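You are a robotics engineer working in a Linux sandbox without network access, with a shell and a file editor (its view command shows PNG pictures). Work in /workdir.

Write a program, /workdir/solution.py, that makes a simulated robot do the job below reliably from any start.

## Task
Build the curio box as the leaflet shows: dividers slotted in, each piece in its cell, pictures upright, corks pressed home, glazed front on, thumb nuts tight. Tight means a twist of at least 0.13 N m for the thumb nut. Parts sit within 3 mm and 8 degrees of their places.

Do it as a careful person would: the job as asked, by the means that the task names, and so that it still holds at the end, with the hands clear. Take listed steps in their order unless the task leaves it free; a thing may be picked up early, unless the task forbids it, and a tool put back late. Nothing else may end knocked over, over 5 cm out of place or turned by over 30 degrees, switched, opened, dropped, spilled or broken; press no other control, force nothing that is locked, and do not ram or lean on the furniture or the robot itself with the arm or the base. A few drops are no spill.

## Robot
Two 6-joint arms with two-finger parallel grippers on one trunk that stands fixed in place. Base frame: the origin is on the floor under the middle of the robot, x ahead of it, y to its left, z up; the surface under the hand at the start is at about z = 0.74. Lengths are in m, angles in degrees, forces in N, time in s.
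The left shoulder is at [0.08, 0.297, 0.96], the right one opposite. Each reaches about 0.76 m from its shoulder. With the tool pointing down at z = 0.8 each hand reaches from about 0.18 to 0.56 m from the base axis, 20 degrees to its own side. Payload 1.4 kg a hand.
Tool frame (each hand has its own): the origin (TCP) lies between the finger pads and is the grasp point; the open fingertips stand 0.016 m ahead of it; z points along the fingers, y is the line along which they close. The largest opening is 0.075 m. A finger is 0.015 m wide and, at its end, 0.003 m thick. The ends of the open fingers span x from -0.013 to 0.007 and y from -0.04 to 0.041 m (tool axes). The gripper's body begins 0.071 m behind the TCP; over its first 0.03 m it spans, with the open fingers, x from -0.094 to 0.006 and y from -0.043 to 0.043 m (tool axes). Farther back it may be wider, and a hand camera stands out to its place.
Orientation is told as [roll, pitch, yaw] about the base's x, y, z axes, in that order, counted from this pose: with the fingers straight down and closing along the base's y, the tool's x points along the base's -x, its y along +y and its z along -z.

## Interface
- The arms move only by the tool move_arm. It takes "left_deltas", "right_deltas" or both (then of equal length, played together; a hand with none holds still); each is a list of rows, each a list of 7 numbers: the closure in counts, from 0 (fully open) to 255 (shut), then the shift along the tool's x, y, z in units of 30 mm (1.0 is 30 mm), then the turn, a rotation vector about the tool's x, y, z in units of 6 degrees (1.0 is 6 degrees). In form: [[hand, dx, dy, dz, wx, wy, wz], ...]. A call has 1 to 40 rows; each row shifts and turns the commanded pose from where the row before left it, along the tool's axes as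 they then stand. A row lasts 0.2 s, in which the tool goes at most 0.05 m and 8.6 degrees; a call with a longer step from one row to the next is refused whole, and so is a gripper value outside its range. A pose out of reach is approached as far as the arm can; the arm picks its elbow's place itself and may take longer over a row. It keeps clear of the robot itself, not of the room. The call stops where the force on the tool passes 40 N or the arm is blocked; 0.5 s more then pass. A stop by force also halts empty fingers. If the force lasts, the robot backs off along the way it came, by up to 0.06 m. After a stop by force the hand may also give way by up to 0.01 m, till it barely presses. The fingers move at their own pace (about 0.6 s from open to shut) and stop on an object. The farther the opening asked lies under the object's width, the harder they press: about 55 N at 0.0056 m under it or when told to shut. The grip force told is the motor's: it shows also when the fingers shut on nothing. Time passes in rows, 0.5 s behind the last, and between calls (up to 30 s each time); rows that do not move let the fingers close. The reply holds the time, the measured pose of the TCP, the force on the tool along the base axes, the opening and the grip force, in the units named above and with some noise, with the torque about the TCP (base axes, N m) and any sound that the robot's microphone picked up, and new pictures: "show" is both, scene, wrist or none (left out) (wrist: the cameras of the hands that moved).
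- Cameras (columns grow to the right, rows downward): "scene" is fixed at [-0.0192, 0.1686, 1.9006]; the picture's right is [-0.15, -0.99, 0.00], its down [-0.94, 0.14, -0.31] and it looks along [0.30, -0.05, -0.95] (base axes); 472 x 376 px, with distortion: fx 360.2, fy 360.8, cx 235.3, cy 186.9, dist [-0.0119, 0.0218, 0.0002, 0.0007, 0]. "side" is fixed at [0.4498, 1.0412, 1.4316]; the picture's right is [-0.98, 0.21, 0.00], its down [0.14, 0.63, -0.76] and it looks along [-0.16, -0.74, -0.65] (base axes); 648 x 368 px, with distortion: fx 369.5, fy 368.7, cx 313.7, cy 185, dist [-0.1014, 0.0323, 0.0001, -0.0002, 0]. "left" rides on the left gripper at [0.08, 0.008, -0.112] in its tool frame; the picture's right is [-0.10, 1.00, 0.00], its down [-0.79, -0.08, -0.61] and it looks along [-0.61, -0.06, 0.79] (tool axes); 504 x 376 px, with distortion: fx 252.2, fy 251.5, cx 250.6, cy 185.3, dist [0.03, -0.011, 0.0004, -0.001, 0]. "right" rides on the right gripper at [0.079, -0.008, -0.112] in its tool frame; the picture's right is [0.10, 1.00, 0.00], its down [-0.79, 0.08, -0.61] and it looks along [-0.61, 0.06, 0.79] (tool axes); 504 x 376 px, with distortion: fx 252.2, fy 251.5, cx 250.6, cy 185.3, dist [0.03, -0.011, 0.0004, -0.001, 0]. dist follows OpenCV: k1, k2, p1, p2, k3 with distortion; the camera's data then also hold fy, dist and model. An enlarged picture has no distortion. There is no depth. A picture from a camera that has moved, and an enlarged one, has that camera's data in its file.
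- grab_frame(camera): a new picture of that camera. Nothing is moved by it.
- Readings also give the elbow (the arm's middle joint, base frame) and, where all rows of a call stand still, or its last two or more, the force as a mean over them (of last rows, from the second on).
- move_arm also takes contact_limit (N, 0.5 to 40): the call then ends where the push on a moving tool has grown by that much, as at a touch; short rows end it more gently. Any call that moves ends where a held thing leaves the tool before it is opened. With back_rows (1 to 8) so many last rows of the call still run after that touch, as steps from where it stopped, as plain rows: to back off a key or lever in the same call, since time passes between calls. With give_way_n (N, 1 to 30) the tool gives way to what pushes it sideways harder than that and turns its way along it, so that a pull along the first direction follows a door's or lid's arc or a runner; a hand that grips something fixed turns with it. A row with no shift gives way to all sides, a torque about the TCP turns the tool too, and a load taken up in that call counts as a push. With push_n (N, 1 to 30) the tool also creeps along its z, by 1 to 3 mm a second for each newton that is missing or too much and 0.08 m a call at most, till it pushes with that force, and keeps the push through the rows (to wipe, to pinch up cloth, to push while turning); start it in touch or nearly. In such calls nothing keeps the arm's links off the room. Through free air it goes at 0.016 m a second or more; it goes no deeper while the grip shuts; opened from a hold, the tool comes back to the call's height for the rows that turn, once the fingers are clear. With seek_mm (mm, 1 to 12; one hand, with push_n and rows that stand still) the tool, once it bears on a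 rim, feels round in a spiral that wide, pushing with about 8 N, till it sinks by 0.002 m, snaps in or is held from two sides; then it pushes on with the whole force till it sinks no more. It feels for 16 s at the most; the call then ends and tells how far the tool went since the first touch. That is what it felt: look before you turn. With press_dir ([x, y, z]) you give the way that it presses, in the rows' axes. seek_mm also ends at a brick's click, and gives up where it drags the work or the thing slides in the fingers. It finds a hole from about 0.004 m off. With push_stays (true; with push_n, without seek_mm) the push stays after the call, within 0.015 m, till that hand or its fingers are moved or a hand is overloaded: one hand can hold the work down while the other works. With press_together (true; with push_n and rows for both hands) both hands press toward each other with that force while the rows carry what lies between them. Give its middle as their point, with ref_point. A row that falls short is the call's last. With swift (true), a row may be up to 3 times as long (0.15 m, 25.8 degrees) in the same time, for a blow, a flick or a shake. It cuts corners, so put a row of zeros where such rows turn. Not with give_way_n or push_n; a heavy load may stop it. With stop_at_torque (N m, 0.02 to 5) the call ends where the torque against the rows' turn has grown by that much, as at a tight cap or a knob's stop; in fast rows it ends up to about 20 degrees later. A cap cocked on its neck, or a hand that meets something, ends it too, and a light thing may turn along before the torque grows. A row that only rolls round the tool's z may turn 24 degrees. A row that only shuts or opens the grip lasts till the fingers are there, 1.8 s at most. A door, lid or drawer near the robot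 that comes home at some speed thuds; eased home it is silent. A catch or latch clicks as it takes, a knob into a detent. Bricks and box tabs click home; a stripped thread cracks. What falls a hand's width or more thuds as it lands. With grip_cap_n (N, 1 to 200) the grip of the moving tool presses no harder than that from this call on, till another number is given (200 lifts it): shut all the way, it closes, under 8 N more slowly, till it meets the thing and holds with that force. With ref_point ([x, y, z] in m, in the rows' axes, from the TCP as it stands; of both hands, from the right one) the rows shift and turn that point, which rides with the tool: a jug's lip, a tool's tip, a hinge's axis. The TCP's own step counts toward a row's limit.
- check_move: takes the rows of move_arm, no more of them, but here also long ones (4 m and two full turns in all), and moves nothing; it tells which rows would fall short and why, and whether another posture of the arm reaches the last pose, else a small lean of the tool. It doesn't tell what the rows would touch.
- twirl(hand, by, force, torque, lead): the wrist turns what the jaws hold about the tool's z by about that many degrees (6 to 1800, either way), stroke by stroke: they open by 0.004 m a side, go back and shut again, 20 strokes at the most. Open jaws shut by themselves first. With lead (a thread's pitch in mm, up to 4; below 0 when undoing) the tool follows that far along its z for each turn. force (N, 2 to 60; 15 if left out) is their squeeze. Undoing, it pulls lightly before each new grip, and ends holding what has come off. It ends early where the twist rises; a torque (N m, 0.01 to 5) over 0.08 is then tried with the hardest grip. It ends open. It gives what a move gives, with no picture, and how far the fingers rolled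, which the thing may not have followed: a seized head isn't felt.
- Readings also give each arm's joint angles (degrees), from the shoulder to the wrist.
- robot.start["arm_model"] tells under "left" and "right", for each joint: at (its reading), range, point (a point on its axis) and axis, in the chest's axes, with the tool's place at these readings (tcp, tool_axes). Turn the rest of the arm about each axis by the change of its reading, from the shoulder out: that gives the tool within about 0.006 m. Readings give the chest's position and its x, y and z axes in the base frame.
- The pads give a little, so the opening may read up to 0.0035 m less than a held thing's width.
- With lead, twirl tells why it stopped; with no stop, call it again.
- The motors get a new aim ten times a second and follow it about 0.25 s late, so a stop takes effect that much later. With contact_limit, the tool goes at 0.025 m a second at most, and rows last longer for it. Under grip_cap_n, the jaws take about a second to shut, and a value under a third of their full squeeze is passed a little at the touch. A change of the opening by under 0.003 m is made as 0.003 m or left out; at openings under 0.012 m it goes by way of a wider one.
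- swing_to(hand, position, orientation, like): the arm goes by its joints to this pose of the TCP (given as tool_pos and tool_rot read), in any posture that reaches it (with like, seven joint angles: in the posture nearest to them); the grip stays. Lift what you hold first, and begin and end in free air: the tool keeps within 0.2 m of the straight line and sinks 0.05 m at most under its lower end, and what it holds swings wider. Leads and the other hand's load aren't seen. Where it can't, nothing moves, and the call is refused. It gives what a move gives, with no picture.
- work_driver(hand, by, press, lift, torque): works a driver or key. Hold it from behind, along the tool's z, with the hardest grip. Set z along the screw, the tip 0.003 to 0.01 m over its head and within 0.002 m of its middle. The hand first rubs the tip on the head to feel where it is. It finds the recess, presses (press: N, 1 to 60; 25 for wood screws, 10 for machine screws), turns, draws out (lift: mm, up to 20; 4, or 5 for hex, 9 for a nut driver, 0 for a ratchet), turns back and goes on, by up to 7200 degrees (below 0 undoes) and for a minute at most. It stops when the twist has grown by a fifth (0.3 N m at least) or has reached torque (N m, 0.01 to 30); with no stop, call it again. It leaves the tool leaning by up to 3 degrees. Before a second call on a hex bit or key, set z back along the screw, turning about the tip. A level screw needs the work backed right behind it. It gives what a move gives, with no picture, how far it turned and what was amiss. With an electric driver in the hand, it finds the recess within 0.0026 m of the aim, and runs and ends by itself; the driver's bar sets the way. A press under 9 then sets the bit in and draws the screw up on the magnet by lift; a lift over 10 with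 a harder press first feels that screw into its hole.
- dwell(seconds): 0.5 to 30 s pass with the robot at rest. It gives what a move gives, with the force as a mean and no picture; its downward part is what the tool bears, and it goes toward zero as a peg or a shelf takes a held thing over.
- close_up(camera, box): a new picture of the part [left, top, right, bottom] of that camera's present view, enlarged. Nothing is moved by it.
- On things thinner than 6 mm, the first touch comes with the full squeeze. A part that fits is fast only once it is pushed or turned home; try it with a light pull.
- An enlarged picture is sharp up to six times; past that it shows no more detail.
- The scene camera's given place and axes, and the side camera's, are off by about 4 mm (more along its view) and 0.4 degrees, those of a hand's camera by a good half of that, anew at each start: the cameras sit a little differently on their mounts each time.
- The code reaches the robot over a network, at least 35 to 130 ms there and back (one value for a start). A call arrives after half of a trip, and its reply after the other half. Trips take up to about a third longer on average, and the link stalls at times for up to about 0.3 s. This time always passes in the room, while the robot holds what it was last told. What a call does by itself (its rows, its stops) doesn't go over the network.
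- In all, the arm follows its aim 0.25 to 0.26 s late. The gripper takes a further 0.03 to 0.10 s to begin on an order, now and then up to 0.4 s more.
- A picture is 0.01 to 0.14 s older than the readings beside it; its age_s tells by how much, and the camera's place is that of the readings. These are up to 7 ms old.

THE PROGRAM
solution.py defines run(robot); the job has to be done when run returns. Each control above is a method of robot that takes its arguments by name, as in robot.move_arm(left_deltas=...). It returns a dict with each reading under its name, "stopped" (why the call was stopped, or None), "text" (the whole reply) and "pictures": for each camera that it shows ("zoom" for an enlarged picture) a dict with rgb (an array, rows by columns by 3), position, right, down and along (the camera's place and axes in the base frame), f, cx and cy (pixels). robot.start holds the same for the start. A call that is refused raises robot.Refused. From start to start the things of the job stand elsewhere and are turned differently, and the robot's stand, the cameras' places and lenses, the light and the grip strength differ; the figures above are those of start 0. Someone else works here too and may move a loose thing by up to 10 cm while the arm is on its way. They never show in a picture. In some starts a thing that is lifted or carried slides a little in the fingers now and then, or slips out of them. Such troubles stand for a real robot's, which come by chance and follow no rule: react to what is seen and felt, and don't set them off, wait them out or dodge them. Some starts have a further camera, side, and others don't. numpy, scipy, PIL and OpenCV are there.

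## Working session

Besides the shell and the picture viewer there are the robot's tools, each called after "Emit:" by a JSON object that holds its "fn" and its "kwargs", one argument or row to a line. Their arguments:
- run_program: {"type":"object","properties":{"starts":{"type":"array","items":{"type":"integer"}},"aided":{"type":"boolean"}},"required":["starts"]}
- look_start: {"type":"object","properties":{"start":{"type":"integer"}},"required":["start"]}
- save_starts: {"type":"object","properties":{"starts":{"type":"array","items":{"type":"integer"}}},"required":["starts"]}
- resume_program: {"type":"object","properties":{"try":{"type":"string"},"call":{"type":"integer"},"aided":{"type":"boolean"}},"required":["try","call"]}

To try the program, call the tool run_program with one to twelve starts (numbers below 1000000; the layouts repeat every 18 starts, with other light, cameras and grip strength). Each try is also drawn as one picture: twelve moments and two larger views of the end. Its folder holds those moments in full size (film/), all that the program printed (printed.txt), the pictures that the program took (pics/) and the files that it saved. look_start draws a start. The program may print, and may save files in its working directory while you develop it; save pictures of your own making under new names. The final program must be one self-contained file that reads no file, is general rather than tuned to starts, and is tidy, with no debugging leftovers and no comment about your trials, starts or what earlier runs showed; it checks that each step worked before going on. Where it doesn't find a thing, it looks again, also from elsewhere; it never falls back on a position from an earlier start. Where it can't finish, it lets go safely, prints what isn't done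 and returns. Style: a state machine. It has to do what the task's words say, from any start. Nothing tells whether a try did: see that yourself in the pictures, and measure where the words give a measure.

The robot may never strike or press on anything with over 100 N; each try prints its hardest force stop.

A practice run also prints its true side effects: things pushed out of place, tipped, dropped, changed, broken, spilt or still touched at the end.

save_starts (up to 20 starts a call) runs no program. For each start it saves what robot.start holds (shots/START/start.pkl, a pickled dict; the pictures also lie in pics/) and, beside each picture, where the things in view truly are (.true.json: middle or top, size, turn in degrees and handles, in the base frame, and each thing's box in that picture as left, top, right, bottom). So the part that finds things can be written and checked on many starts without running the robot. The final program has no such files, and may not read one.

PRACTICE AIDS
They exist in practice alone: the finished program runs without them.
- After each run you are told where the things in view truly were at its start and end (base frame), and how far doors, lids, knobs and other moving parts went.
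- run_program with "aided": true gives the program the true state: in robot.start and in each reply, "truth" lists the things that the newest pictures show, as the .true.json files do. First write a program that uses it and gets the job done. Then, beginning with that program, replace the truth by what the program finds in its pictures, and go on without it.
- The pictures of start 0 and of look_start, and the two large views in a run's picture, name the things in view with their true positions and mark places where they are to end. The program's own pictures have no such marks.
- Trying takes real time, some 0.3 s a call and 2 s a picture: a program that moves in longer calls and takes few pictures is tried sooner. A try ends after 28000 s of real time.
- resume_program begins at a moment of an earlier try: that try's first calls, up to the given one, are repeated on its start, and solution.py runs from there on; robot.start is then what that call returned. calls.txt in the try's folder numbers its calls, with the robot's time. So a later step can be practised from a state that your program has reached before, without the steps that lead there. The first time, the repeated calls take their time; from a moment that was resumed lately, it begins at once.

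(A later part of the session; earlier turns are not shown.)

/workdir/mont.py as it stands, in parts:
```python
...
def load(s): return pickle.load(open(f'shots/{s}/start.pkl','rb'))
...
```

```bash
cd /workdir; cat src/p2_vision.py; cat dev/base.py
```

```text
# ---------------------------------------------------------------------------------------------
# Solids, pictures and the fitting of models to edges

UNKNOWN = (np.nan,) * 3


class Box:
    """An upright box with the colours of its top and its sides; `step` spaces its edge points."""

    def __init__(self, low, high, top, side, step=6 * MM):
        self.low, self.high = np.minimum(low, high) * MM, np.maximum(low, high) * MM
        self.top, self.side, self.step = top, side, step
        self.outline = None

    def hit(self, origin, rays):
        a, b = (self.low - origin) / rays, (self.high - origin) / rays
        near = np.minimum(a, b)
        depth = near.max(1)
        return np.where((depth < np.maximum(a, b).min(1)) & (depth > 0), depth, np.inf), near.argmax(1) == 2

    def edges(self, eye):
        if self.outline is None:
            points, ways = [np.zeros((0, 3))], [np.zeros((0, 3))]
            for k in range(3):
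                i, j = (k + 1) % 3, (k + 2) % 3
                count = int(round((self.high[k] - self.low[k]) / self.step))
                for a, b in itertools.product((self.low, self.high), repeat=2) if count > 1 else ():
                    line = np.empty((count, 3))
                    line[:, k] = self.low[k] + (self.high[k] - self.low[k]) * (np.arange(count) + 0.5) / count
                    line[:, i], line[:, j] = a[i], b[j]
                    points.append(line)
                    ways.append(np.tile(np.eye(3)[k], (count, 1)))
            self.outline = np.vstack(points), np.vstack(ways)
        return self.outline

    def distance(self, points):
        return norm(np.maximum(np.maximum(self.low - points, points - self.high), 0))


class Round:
    """An upright cylinder, tube (with `bore`) or cone (with `foot`, its lower radius)."""

    def __init__(self, x, y, radius, z0, z1, top, side, bore=0.0, foot=None, count=24):
        self.centre = np.array([x, y]) * MM
        self.radius, self.z0, self.z1, self.bore = radius * MM, z0 * MM, z1 * MM, bore * MM
        self.foot = self.radius if foot is None else foot * MM
        self.top, self.side, self.count = top, side, count

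    def hit(self, origin, rays):
        e = origin[:2] - self.centre
        a, b, c = (rays[:, :2] ** 2).sum(1), rays[:, :2] @ e, e @ e
        depth, on_top = np.full(len(rays), np.inf), np.zeros(len(rays), bool)
        for z, radius in ((self.z1, self.radius), (self.z0, self.foot)):
            t = (z - origin[2]) / rays[:, 2]
            square = a * t * t + 2 * b * t + c
            depth = np.where((t > 0) & (square < radius**2) & (square >= self.bore**2), np.minimum(t, depth), depth)
        cap = depth
        taper = (self.radius - self.foot) / (self.z1 - self.z0)
        walls = [(self.foot + taper * (origin[2] - self.z0), taper * rays[:, 2], -1)]
        for r, grow, sign in walls + [(self.bore, 0.0, 1)] * (self.bore > 0):
            A, B = a - grow**2, b - r * grow
            root = B * B - A * (c - r * r)
            t = (sign * np.sqrt(np.abs(root)) - B) / A
            z = origin[2] + t * rays[:, 2]
            depth = np.where((root > 0) & (t > 0) & (z > self.z0) & (z < self.z1), np.minimum(t, depth), depth)
        return depth, depth == cap

    def edges(self, eye):
        angle = np.arange(self.count) * 2 * np.pi / max(self.count, 1)
        out = np.c_[np.cos(angle), np.sin(angle), 0 * angle]
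        rims = [(self.radius, self.z1)] + [(self.bore, self.z1)] * (self.bore > 0)
        if self.z1 - self.z0 > 0.8 * MM:
            rims += [(self.foot, self.z0)] + [(self.bore, self.z0)] * (self.bore > 0)
        points = [out * r + [*self.centre, z] for r, z in rims]
        ways = [np.cross(UP, out)] * len(rims)
        if self.z1 - self.z0 > 7 * MM and self.count:
            e = eye[:2] - self.centre
            spread = np.arccos(min(1.0, self.radius / norm(e)))
            share = (np.arange(8)[:, None] + 0.5) / 8
            for a in np.arctan2(e[1], e[0]) + np.array([spread, -spread]):
                low, high = (np.array([*(self.centre + r * np.array([np.cos(a), np.sin(a)])), z])
                             for r, z in ((self.foot, self.z0), (self.radius, self.z1)))
                points.append(low + share * (high - low))
                ways.append(np.tile(unit(high - low), (8, 1)))
        return np.vstack(points), np.vstack(ways)

    def distance(self, points):
        across = np.maximum(norm(points[:, :2] - self.centre) - self.radius, 0)
        return np.hypot(across, np.maximum(np.maximum(self.z0 - points[:, 2], points[:, 2] - self.z1), 0))


class Hull:
    """A convex body that only hides things or stands in the way."""
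    top = side = UNKNOWN

    def __init__(self, corners, margin=0.0):
        planes = np.unique(ConvexHull(np.array(corners, float) * MM).equations.round(6), axis=0)
        self.normals, self.offsets = planes[:, :3], planes[:, 3] - margin * MM

    def hit(self, origin, rays):
        toward = rays @ self.normals.T
        t = -(self.normals @ origin + self.offsets) / np.where(toward == 0, 1e-12, toward)
        enter, leave = np.where(toward < 0, t, 0).max(1), np.where(toward < 0, np.inf, t).min(1)
        return np.where(enter < leave, enter, np.inf), np.zeros(len(rays), bool)

    def distance(self, points):
        return np.maximum((points @ self.normals.T + self.offsets).max(1), 0)


class Picture:
    """An undistorted picture with its camera's pose."""

    def __init__(self, data):
        self.rgb = data["rgb"]
        self.focal = np.array([data["f"], data.get("fy", data["f"])], float)
        self.centre = np.array([data["cx"], data["cy"]], float)
        u, _, v = np.linalg.svd(np.array([data["right"], data["down"], data["along"]], float).T)
        self.pose = frame(u @ v, data["position"])
        self.size = np.array(self.rgb.shape[1::-1])
        if data.get("dist") is not None:
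            K = np.array([[self.focal[0], 0, self.centre[0]], [0, self.focal[1], self.centre[1]], [0, 0, 1]])
            self.rgb = cv2.undistort(self.rgb, K, np.array(data["dist"], float))
        self.smooth = cv2.GaussianBlur(self.rgb.astype(np.float32), (0, 0), 0.7)

    def local(self, points):
        return (points - self.pose[:3, 3]) @ self.pose[:3, :3]

    def pixels(self, points):
        X = self.local(points)
        return X[..., :2] / np.maximum(X[..., 2:], 1e-3) * self.focal + self.centre

    def rays(self, pixels):
        flat = (pixels - self.centre) / self.focal
        return np.concatenate([flat, np.ones_like(flat[..., :1])], -1) @ self.pose[:3, :3].T

    def inside(self, pixels, border=4):
        return ((pixels > border) & (pixels < self.size - 1 - border)).all(-1)

    def sample(self, pixels, image=None):
        pixels = pixels.astype(np.float32)
        return cv2.remap(self.smooth if image is None else image, pixels[..., 0], pixels[..., 1],
                         cv2.INTER_LINEAR, borderMode=cv2.BORDER_REPLICATE)


def cast(bodies, origin, rays):
    """Colour, depth and body number that each ray meets first. A body is (pose, solids)."""
    depth, colour = np.full(len(rays), np.inf), np.full((len(rays), 3), np.nan)
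    which = np.full(len(rays), -1)
    with np.errstate(divide="ignore", invalid="ignore"):
        for number, (pose, solids) in enumerate(bodies):
            start, ways = apply(inv(pose), origin), rays @ pose[:3, :3]
            for solid in solids:
                t, on_top = solid.hit(start, ways)
                nearer = t < depth
                if nearer.any():
                    depth[nearer], which[nearer] = t[nearer], number
                    colour[nearer] = np.where(on_top[nearer, None], solid.top, solid.side)
    return colour, depth, which


class Edges:
    """The edge points of a model that a picture should show, each with the change of colour across it."""

    def __init__(self, picture, pose, solids, scenery):
        eye = picture.pose[:3, 3]
        outlines = [solid.edges(apply(inv(pose), eye)) for solid in solids]
        points, ways = (np.vstack(part) for part in zip(*outlines))
        world = apply(pose, points)
        pixels, depth = picture.pixels(world), picture.local(world)[:, 2]
        along = unit(picture.pixels(world + 1e-4 * ways @ pose[:3, :3].T) - pixels)
        index = np.flatnonzero((depth > 0.02) & picture.inside(pixels))
        normals, pixels = np.c_[-along[index, 1], along[index, 0]], pixels[index]
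        probes = np.vstack([pixels + k * normals for k in (1.5, -1.5, 0.1, -0.1)])
        colour, seen, _ = cast([(pose, solids)] + scenery, eye, picture.rays(probes))
        colour, seen = colour.reshape(4, -1, 3), seen.reshape(4, -1)
        change = colour[0] - colour[1]
        keep = ((norm(change) > 45) & (seen[2:].min(0) > depth[index] - 1.5 * MM)
                & (norm(colour[:2] - colour[2:]).sum(0) < 1))
        self.picture, self.index, self.points, self.normals = picture, index[keep], points[index[keep]], normals[keep]
        self.change, self.contrast = unit(change[keep]), norm(change[keep])

    def strength(self, gradient, pick=slice(None)):
        """How strongly colour gradients (..., point, 3) run the expected way."""
        return np.maximum((gradient * self.change[pick]).sum(-1), 0) ** 3 / ((gradient**2).sum(-1) + 1e-3)

    def best_shift(self, pose, reach):
        """The shift in pixels, up to `reach`, that lays most points on fitting edges."""
        step = max(2.0, reach / 18)
        image = cv2.GaussianBlur(self.picture.smooth, (0, 0), step * 0.6)
        pick = slice(None, None, 1 + len(self.points) // 250)
        grid = np.array(list(itertools.product(np.arange(-reach, reach + 0.1, step), repeat=2)))
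        grid = grid[norm(grid) <= reach]
        pixels = self.picture.pixels(apply(pose, self.points[pick]))[None] + grid[:, None]
        half = self.normals[pick] * 0.5
        gradient = self.picture.sample(pixels + half, image) - self.picture.sample(pixels - half, image)
        score = np.tanh(self.strength(gradient, pick) * step**0.5 / (self.contrast[pick] * 0.12)).mean(1)
        return grid[np.argmax(score * (1 - 0.1 * (norm(grid) / reach) ** 2))]

    def measure(self, pose, reach):
        """Finds each point's edge within `reach` pixels along its normal."""
        pixels = self.picture.pixels(apply(pose, self.points))
        offsets = np.arange(-reach - 1, reach + 1.01, 0.5)
        line = pixels[None] + offsets[:, None, None] * self.normals
        aside = self.normals[:, ::-1] * [1, -1]
        profile = sum(self.picture.sample(line + k * aside) for k in (-1, 0, 1)) / 3
        power, offsets = self.strength(profile[2:] - profile[:-2]), offsets[1:-1]
        peaks = power[1:-1] * (power[1:-1] >= power[:-2]) * (power[1:-1] > power[2:])
        liking = np.minimum(peaks, 0.3 * self.contrast) * np.exp(-0.5 * (offsets[1:-1, None] / reach) ** 2)
        j, i = liking.argmax(0), np.arange(len(pixels))
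        a, b, c = power[j, i], power[j + 1, i], power[j + 2, i]
        fine = np.clip(0.25 * (a - c) / np.minimum(a - 2 * b + c, -1e-6), -0.5, 0.5)
        self.found = pixels + (offsets[j + 1] + fine)[:, None] * self.normals
        self.weight = np.clip(peaks[j, i] / (0.15 * self.contrast), 0, 1) * (peaks[j, i] > 4)

    def linearise(self, pose, axes):
        """Distances to the found edges, and their change with a twist in the frame `axes`."""
        picture, world = self.picture, apply(pose, self.points)
        X, scaled = picture.local(world), self.normals * picture.focal
        slope = np.c_[scaled, -(scaled * X[:, :2]).sum(1) / X[:, 2]] / X[:, 2:]
        slope = slope @ picture.pose[:3, :3].T @ axes[:3, :3]
        miss = ((self.found - picture.pixels(world)) * self.normals).sum(1)
        return miss, np.c_[slope, np.cross(apply(inv(axes), world), slope)]


class Fit:
    """Fits a model's pose to pictures. `sigma` tells how far it may shift and turn in the frame `axes`."""

    def __init__(self, pictures, pose, solids, scenery, sigma, axes=None, reach=0, rounds=(6, 4, 3, 2, 2)):
        self.pose, self.score, self.count, self.information = pose, 0.0, 0, np.zeros((6, 6))
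        self.views = []
        axes = pose if axes is None else axes
        prior = np.diag(np.asarray(sigma, float) ** -2)
        moved = np.zeros(6)
        if reach:
            moved = self.first_guess(Edges(pictures[0], pose, solids, scenery), axes, prior, reach)
        for number, width in enumerate(rounds):
            self.pose = axes @ twist(moved) @ inv(axes) @ pose
            if number in (0, 2):
                views = (Edges(picture, self.pose, solids, scenery) for picture in pictures)
                self.views = [view for view in views if len(view.points)]
                if sum(len(view.points) for view in self.views) < 10:
                    return
            for view in self.views:
                view.measure(self.pose, width)
            sure = np.concatenate([view.weight for view in self.views])
            for step in range(4):
                miss, slope = (np.concatenate(part) for part in
                               zip(*(view.linearise(self.pose, axes @ twist(moved)) for view in self.views)))
                weight = sure / (1 + (miss / (0.3 * width / (1 + 0.5 * step) + 0.2)) ** 2) ** 2
                self.information = slope.T @ (slope * weight[:, None])
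                change = np.linalg.solve(self.information + prior, slope.T @ (weight * miss) - prior @ moved)
                moved = untwist(twist(moved) @ twist(change))
                self.pose = axes @ twist(moved) @ inv(axes) @ pose
        self.count = len(miss)
        self.score = np.mean((sure > 0.3) & (np.abs(miss) < 1.2))

    def first_guess(self, view, axes, prior, reach):
        if len(view.points) < 10:
            return np.zeros(6)
        view.found = view.picture.pixels(apply(self.pose, view.points)) + view.best_shift(self.pose, reach)
        moved = np.zeros(6)
        for _ in range(3):
            miss, slope = view.linearise(axes @ twist(moved) @ inv(axes) @ self.pose, axes @ twist(moved))
            change = np.linalg.solve(slope.T @ slope + 10 * prior, slope.T @ miss - 10 * prior @ moved)
            moved = untwist(twist(moved) @ twist(change))
        return moved
import sys; sys.path.insert(0,'/workdir/dev')
from kin import *
import pickle, cv2, time, os
np.set_printoptions(precision=4,suppress=True,linewidth=200)
class Arm:
    def __init__(s,robot,side,log):
        s.robot=robot; s.side=side; s.log=log
        s.kin=Kin(robot.start['arm_model'][side]) if 'arm_model' in robot.start else None
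        s.upd(robot.start); s.cp=s.p.copy(); s.cR=s.R.copy(); s.hand=0
    def upd(s,r):
        s.r=r; k=s.side
        s.p=np.array(r[k+'_tool_pos']); s.R=rpy2R(r[k+'_tool_rot']); s.F=np.array(r[k+'_ft_force']); s.w=r[k+'_width']
        s.q=np.radians(np.array(r[k+'_joint angles'])[J]); s.T=np.array(r[k+'_wrist_torque'])
    def rows(s,p,R,step=0.04,ang=7,n=None):
        dr=logR(s.cR.T@R); dp=p-s.cp
        n=n or max(1,int(np.ceil(max(np.linalg.norm(dp)/step,np.degrees(np.linalg.norm(dr))/ang))))
        out=[]
        for i in range(n):
            Ri=s.cR@rv(dr*i/n)
            out.append([s.hand,*(Ri.T@dp/n/0.03),*(np.degrees(dr/n)/6)])
        s.cp=np.array(p,float); s.cR=R.copy()
        return [[float(v) for v in r] for r in out]
    def send(s,rows,**kw):
        t=time.time()
        r=s.robot.move_arm(**{s.side+'_deltas':rows},**kw); s.upd(r)
        s.log.append(dict(side=s.side,cp=s.cp.copy(),cR=s.cR.copy(),kw=kw,r=r))
        return r
    def go(s,p,R=None,step=0.04,still=0,n=None,**kw):
        rows=s.rows(np.array(p,float),s.cR if R is None else R,step,n=n)
        return s.send(rows+[[s.hand,0,0,0,0,0,0]]*still,**kw)
    def rep(s,tag=''):
        print(tag,'t',s.r['time'],'cmd',s.cp,'err mm',np.round((s.p-s.cp)*1e3,1),'rot',np.round(np.degrees(logR(s.R@s.cR.T)),1),'F',s.F,'T',s.T,'w',s.w,s.r[s.side+'_finger_force'],s.r['stopped'] or '')
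def project(p,X):
    d=np.array(X)-p['position']; z=d@p['along']
    return np.stack([p['cx']+p['f']*(d@p['right'])/z,p['cy']+p.get('fy',p['f'])*(d@p['down'])/z],-1)
class Cam:
    def __init__(s,robot): s.robot=robot; s.pics={}; s.last=dict(robot.start['pictures'])
    def grab(s,cam,name=None):
        r=s.robot.grab_frame(camera=cam); p=r['pictures'][cam]; s.last[cam]=p
        if name: s.pics[name]=p
        return p
    def at(s,cam,X,zoom,name):
        p=s.last[cam]; u=project(p,X); h,w=p['rgb'].shape[:2]
        a=np.array([w,h])/zoom/2; u=np.clip(u,a,np.array([w,h])-a)
        r=s.robot.close_up(camera=cam,box=[int(round(v)) for v in (*(u-a),*(u+a))])
        s.pics[name]=r['pictures']['zoom']; return s.pics[name]
```

```bash
cd /workdir; cat dev/casem.py; cat dev/sheet.py; cat solution.py; ls runs/004_start11 runs/004_start11/pics | head -60; ls start0/pics
```

```text
from vis import *
G0=dict(L=135.5,W=71.5,l=126.5,w=62.5,zf=4.,zt=40.,px1=32.,px2=96.,py=32.,ro=18.,ri=14.6,rh=5.,fx=18.5,fy=23.5,gx=15.5,gy=20.5,fh=5.,dr=17.,dh=.3,pr=3.,ph=18.,sx=131.,sy=67.,sr=2.5,sh=56.,z0=0.)
def case(G):
    g=type('G',(),{k:v/1000 for k,v in G.items()})
    DT,DS=(65,62,70),(28,27,30); S=[]
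    S.append(Box((-g.l,-g.w,0),(g.l,g.w,g.zf),(205,190,160),DS,'floor',.006))
    for sg in (-1,1):
        a,b=sorted((sg*g.w,sg*g.W)); S.append(Box((-g.L,a,g.z0),(g.L,b,g.zt),DT,DS,'wall',.006))
        a,b=sorted((sg*g.l,sg*g.L)); S.append(Box((a,-g.W,g.z0),(b,g.W,g.zt),DT,DS,'wall',.006))
    for (x,y),c in (((-g.px2,g.py),(60,100,190)),((-g.px1,-g.py),(185,60,55)),((g.px2,g.py),(70,150,60))):
        S.append(Tube((x,y),g.ro,g.zf,g.zf+g.rh,c,tuple(.55*v for v in c),g.ri,'ring'))
    for (x,y),c in (((g.px1,g.py),(160,45,50)),((g.px2,-g.py),(55,52,58))):
        S.append(Tube((x,y),g.dr,g.zf,g.zf+g.dh,c,c,0,'disc'))
        S.append(Tube((x,y),g.pr,g.zf,g.zf+g.ph,(215,175,130),(130,95,60),0,'peg',8))
    for x,y in ((-g.px2,-g.py),(-g.px1,g.py),(g.px1,-g.py)):
        WT,WS=(190,145,105),(50,35,20)
        for sg in (-1,1):
            a,b=sorted((sg*g.gy,sg*g.fy)); S.append(Box((x-g.fx,y+a,g.zf),(x+g.fx,y+b,g.zf+g.fh),WT,WS,'frame',.006))
            a,b=sorted((sg*g.gx,sg*g.fx)); S.append(Box((x+a,y-g.fy,g.zf),(x+b,y+g.fy,g.zf+g.fh),WT,WS,'frame',.006))
    for x in (-1,1):
        for y in (-1,1): S.append(Tube((x*g.sx,y*g.sy),g.sr,g.zt,g.sh/1+0,(215,170,50),(190,145,35),0,'stud',8))
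    return S
def finger_mask(side,width=.075):
    sg=1 if side=='left' else -1
    poly=np.array([(182,148),(196,170),(196,262),(250,262),(308,262),(308,165),(316,138),(352,170),(420,210),(465,260),(430,376),(100,376),(55,275),(100,215),(155,180)],float)
    poly=np.array([(182,146),(194,165),(196,262),(308,262),(308,160),(317,137),(352,170),(420,210),(465,260),(430,376),(100,376),(55,275),(100,212),(155,180)],float)
    if sg<0: poly[:,0]=503-poly[:,0]
    m=np.zeros((376,504),np.uint8); cv2.fillPoly(m,[poly.astype(np.int32)],1); m=cv2.dilate(m,np.ones((11,11)))
    def hidden(pic,u):
        v=((u-pic.c)/pic.f*252+[250.6,185.3]).astype(int).clip(0,[503,375]); return m[v[:,1],v[:,0]]>0
    return hidden
import pickle,cv2,numpy as np,sys
def sheet(items,out,cols=3,size=(504,376)):
    ims=[]
    for n,im in items:
        im=cv2.resize(np.ascontiguousarray(im[:,:,::-1]),size,interpolation=cv2.INTER_CUBIC); cv2.putText(im,str(n),(4,16),0,0.55,(0,0,0),3); cv2.putText(im,str(n),(4,16),0,0.55,(0,255,255),1); ims.append(im)
    while len(ims)%cols: ims.append(np.zeros_like(ims[0]))
    cv2.imwrite(out,np.vstack([np.hstack(ims[i:i+cols]) for i in range(0,len(ims),cols)]))
if __name__=='__main__':
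    P=pickle.load(open(sys.argv[1],'rb')); ks=list(P)
    for i in range(0,len(ks),12): sheet([(k,P[k]['rgb']) for k in ks[i:i+12]],f'/workdir/v/s{i//12}.png')
    print(len(ks))
import sys; sys.path.insert(0,'/workdir/dev')
from base import *
import ak
def run(robot):
    log=[]; out=[]
    R=Arm(robot,'right',log)
    p0=np.array([0.45,-0.15,0.88]); R0_=ak.pose(15,0)
    r=robot.swing_to(hand='right',position=list(p0),orientation=list(R2rpy(R0_))); R.upd(r); R.cp=p0; R.cR=R0_
    open('swing.txt','w').write(r['text'])
    cam=robot.start['pictures']['right']; 
    q0=ak.ik('right',p0,R0_)
    def goq(q,still=0):
        p,Rm=ak.fk('right',q); r=R.go(p,Rm,still=still,show='wrist'); c=r['pictures']['right']
        out.append((q.copy(),{k:v for k,v in c.items() if k!='rgb'},R.p.copy(),R.R.copy(),R.q.copy(),R.F.copy(),r['time']))
    goq(q0)
    for step,n in ((.06,16),(.15,8),(.4,3)):
        for sg in (1,-1,-1,1):
            for i in range(n//2 if False else n):
                q0=q0+sg*np.radians(step)*np.array([1,1,1,1.5,1.5,1.5]); goq(q0)
    for i in range(3): goq(q0,5)
    pickle.dump(out,open('out.pkl','wb'))
runs/004_start11:
calls.txt
film
film.png
pics
pics.pkl
printed.txt
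solution.py

runs/004_start11/pics:
000_left.json
000_left.png
000_right.json
000_right.png
000_scene.json
000_scene.png
000_side.json
000_side.png
003_right.json
003_right.png
004_zoom.json
004_zoom.png
005_zoom.json
005_zoom.png
006_zoom.json
006_zoom.png
007_zoom.json
007_zoom.png
008_zoom.json
008_zoom.png
009_zoom.json
009_zoom.png
010_zoom.json
010_zoom.png
013_right.json
013_right.png
014_zoom.json
014_zoom.png
016_right.json
016_right.png
017_zoom.json
017_zoom.png
019_right.json
019_right.png
020_zoom.json
020_zoom.png
023_right.json
023_right.png
024_zoom.json
024_zoom.png
026_right.json
026_right.png
027_zoom.json
027_zoom.png
029_right.json
029_right.png
030_zoom.json
030_zoom.png
033_right.json
033_right.png
000_left.json
000_left.png
000_right.json
000_right.png
000_scene.json
000_scene.png
000_side.json
000_side.png
```

View /workdir/start0/pics/000_scene.png

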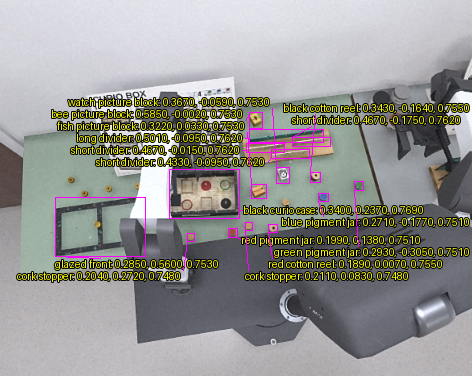

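View /workdir/start0/pics/000_side.png

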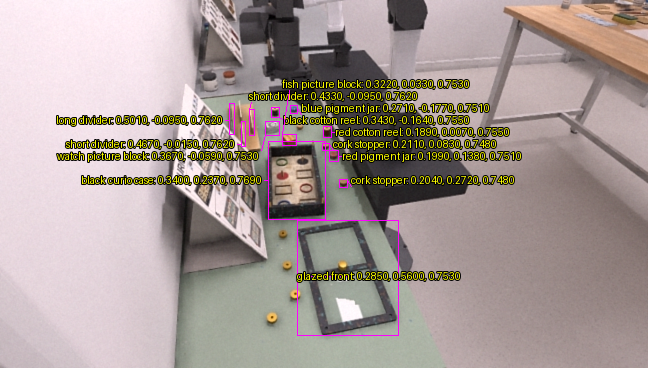

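```bash
cd /workdir; python3 dev/sheet.py runs/004_start11/pics.pkl; python3 -c "
import pickle
P=pickle.load(open('runs/004_start11/pics.pkl','rb')); print(list(P))
for s in (4,9,10):
    P=pickle.load(open(f'runs/005_start{s}/pics.pkl','rb')); print(list(P))
"; cat runs/004_start11/solution.py
```

```text
35
['case', 'case_z1.6', 'case_nl', 'case_fl', 'case_fm', 'case_fr', 'case_mid', 'case_end', 'greenjar', 'greenjar_z5', 'redreel', 'redreel_z5', 'fishblock', 'fishblock_z5', 'beeblock', 'beeblock_z5', 'watchblock', 'watchblock_z5', 'cork', 'cork_z5', 'div', 'div_z2', 'div_z5', 'long', 'front', 'front_z1.5', 'front_z5', 'front_hole', 'nut', 'nut_z2', 'nut_z5', 'grip_side', 'grip_side2', 'closed', 'grip_side3']
['scene', 'scene_case0', 'scene_case1', 'scene_leaf', 'side', 'side_leaf', 'left0', 'left0z', 'left0z0', 'left0z1', 'left0z2', 'left0z3', 'left0z4', 'left0z5', 'left1', 'left1z', 'left1z0', 'left1z1', 'left1z2', 'left1z3', 'left1z4', 'left1z5', 'left2', 'left2z', 'left3', 'left3z', 'left4', 'left4z', 'left5', 'left5z', 'left6', 'left6z', 'left7', 'left7z', 'left8', 'left8z', 'left9', 'left9z', 'left10', 'left10z', 'left11', 'left11z', 'left12', 'left12z', 'left13', 'left13z', 'left14', 'left14z', 'left15', 'left15z', 'right0', 'right0z', 'right0z0', 'right0z1', 'right0z2', 'right0z3', 'right0z4', 'right0z5', 'right1', 'right1z', 'right1z0', 'right1z1', 'right1z2', 'right1z3', 'right1z4', 'right1z5', 'right2', 'right2z', 'right3', 'right3z', 'right4', 'right4z', 'right5', 'right5z', 'right6', 'right6z', 'right7', 'right7z', 'right8', 'right8z', 'right9', 'right9z', 'right10', 'right10z', 'right11', 'right11z', 'right12', 'right12z', 'right13', 'right13z', 'right14', 'right14z', 'right15', 'right15z']
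['scene', 'scene_case0', 'scene_case1', 'scene_leaf', 'side', 'side_leaf', 'left0', 'left0z', 'left0z0', 'left0z1', 'left0z2', 'left0z3', 'left0z4', 'left0z5', 'left1', 'left1z', 'left1z0', 'left1z1', 'left1z2', 'left1z3', 'left1z4', 'left1z5', 'left2', 'left2z', 'left3', 'left3z', 'left4', 'left4z', 'left5', 'left5z', 'left6', 'left6z', 'left7', 'left7z', 'left8', 'left8z', 'left9', 'left9z', 'left10', 'left10z', 'left11', 'left11z', 'left12', 'left12z', 'left13', 'left13z', 'left14', 'left14z', 'left15', 'left15z', 'right0', 'right0z', 'right0z0', 'right0z1', 'right0z2', 'right0z3', 'right0z4', 'right0z5', 'right1', 'right1z', 'right1z0', 'right1z1', 'right1z2', 'right1z3', 'right1z4', 'right1z5', 'right2', 'right2z', 'right3', 'right3z', 'right4', 'right4z', 'right5', 'right5z', 'right6', 'right6z', 'right7', 'right7z', 'right8', 'right8z', 'right9', 'right9z', 'right10', 'right10z', 'right11', 'right11z', 'right12', 'right12z', 'right13', 'right13z', 'right14', 'right14z', 'right15', 'right15z']
['scene', 'scene_case0', 'scene_case1', 'scene_leaf', 'side', 'side_leaf', 'left0', 'left0z', 'left0z0', 'left0z1', 'left0z2', 'left0z3', 'left0z4', 'left0z5', 'left1', 'left1z', 'left1z0', 'left1z1', 'left1z2', 'left1z3', 'left1z4', 'left1z5', 'left2', 'left2z', 'left3', 'left3z', 'left4', 'left4z', 'left5', 'left5z', 'left6', 'left6z', 'left7', 'left7z', 'left8', 'left8z', 'left9', 'left9z', 'left10', 'left10z', 'left11', 'left11z', 'left12', 'left12z', 'left13', 'left13z', 'left14', 'left14z', 'left15', 'left15z', 'right0', 'right0z', 'right0z0', 'right0z1', 'right0z2', 'right0z3', 'right0z4', 'right0z5', 'right1', 'right1z', 'right1z0', 'right1z1', 'right1z2', 'right1z3', 'right1z4', 'right1z5', 'right2', 'right2z', 'right3', 'right3z', 'right4', 'right4z', 'right5', 'right5z',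 'right6', 'right6z', 'right7', 'right7z', 'right8', 'right8z', 'right9', 'right9z', 'right10', 'right10z', 'right11', 'right11z', 'right12', 'right12z', 'right13', 'right13z', 'right14', 'right14z', 'right15', 'right15z']
import sys; sys.path.insert(0,'/workdir/dev')
from base import *
def run(robot):
    log=[]
    L=Arm(robot,'left',log); R=Arm(robot,'right',log); C=Cam(robot)
    T={}
    for t in robot.start['truth']: T.setdefault(t['name'],t)
    t0=time.time()
    L.go([0.25,0.5,0.95],rpy2R([0,0,0]))
    c=np.array(T['black curio case']['centre'])
    def lean(a,yaw=0): return rv([0,0,np.radians(yaw)])@rv([0,-np.radians(a),0])@R0
    def look(A,X,name,d=0.08,zs=(5,),l=0,yaw=0,dz=0.07):
        X=np.array(X); h=rv([0,0,np.radians(yaw)])@[1,0,0]
        A.go(X-h*d+[0,0,dz],lean(l,yaw),still=1); A.rep(name)
        C.grab(A.side,name)
        for z in zs: C.at(A.side,X,z,f'{name}_z{z}')
    look(R,c+[0,0,0.0],'case',d=-0.02,zs=(1.6,),dz=0.12)
    t1=time.time()
    for nm,o in dict(nl=[-.065,.13,.02],fl=[.065,.13,.02],fm=[.065,0,.0],fr=[.065,-.13,.02],mid=[0,-0.03,-0.02],end=[0,-.13,0.01]).items(): C.at('right',c+o,5,'case_'+nm)
    print('6 zooms',time.time()-t1)
    for nm in ['green pigment jar','red cotton reel','fish picture block','bee picture block','watch picture block']:
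        look(R,T[nm]['centre'],nm.split()[0]+nm.split()[-1],d=0.0,dz=0.08,zs=(5,))
    look(R,[0.383, -0.163, 0.748],'cork',d=0.02,dz=0.06,l=10)
    look(R,[0.493, -0.234, 0.762],'div',d=0.03,dz=0.07,zs=(2,5),l=10)
    C.at('right',[0.561, -0.233, 0.762],3,'long')
    f=np.array(T['glazed front']['centre'])
    look(L,f,'front',d=0.0,dz=0.09,zs=(1.5,5))
    C.at('left',f+[0.06,0.135,-0.01],5,'front_hole')
    look(L,[0.49,0.45,0.745],'nut',d=0.02,dz=0.06,zs=(2,5),l=10)
    L.go([0.35,0.45,0.9],lean(0,0)); C.at('side',L.p+[0.02,0,0.07],4,'grip_side')
    L.hand=255; L.go([0.35,0.45,0.9],lean(0,-80),still=3); C.at('side',L.p+[0.0,-0.02,0.07],4,'grip_side2'); C.grab('left','closed')
    C.at('side',L.p+[0.0,0,0.01],6,'grip_side3')
    pickle.dump(C.pics,open('pics.pkl','wb'))
    print('real',time.time()-t0)
```

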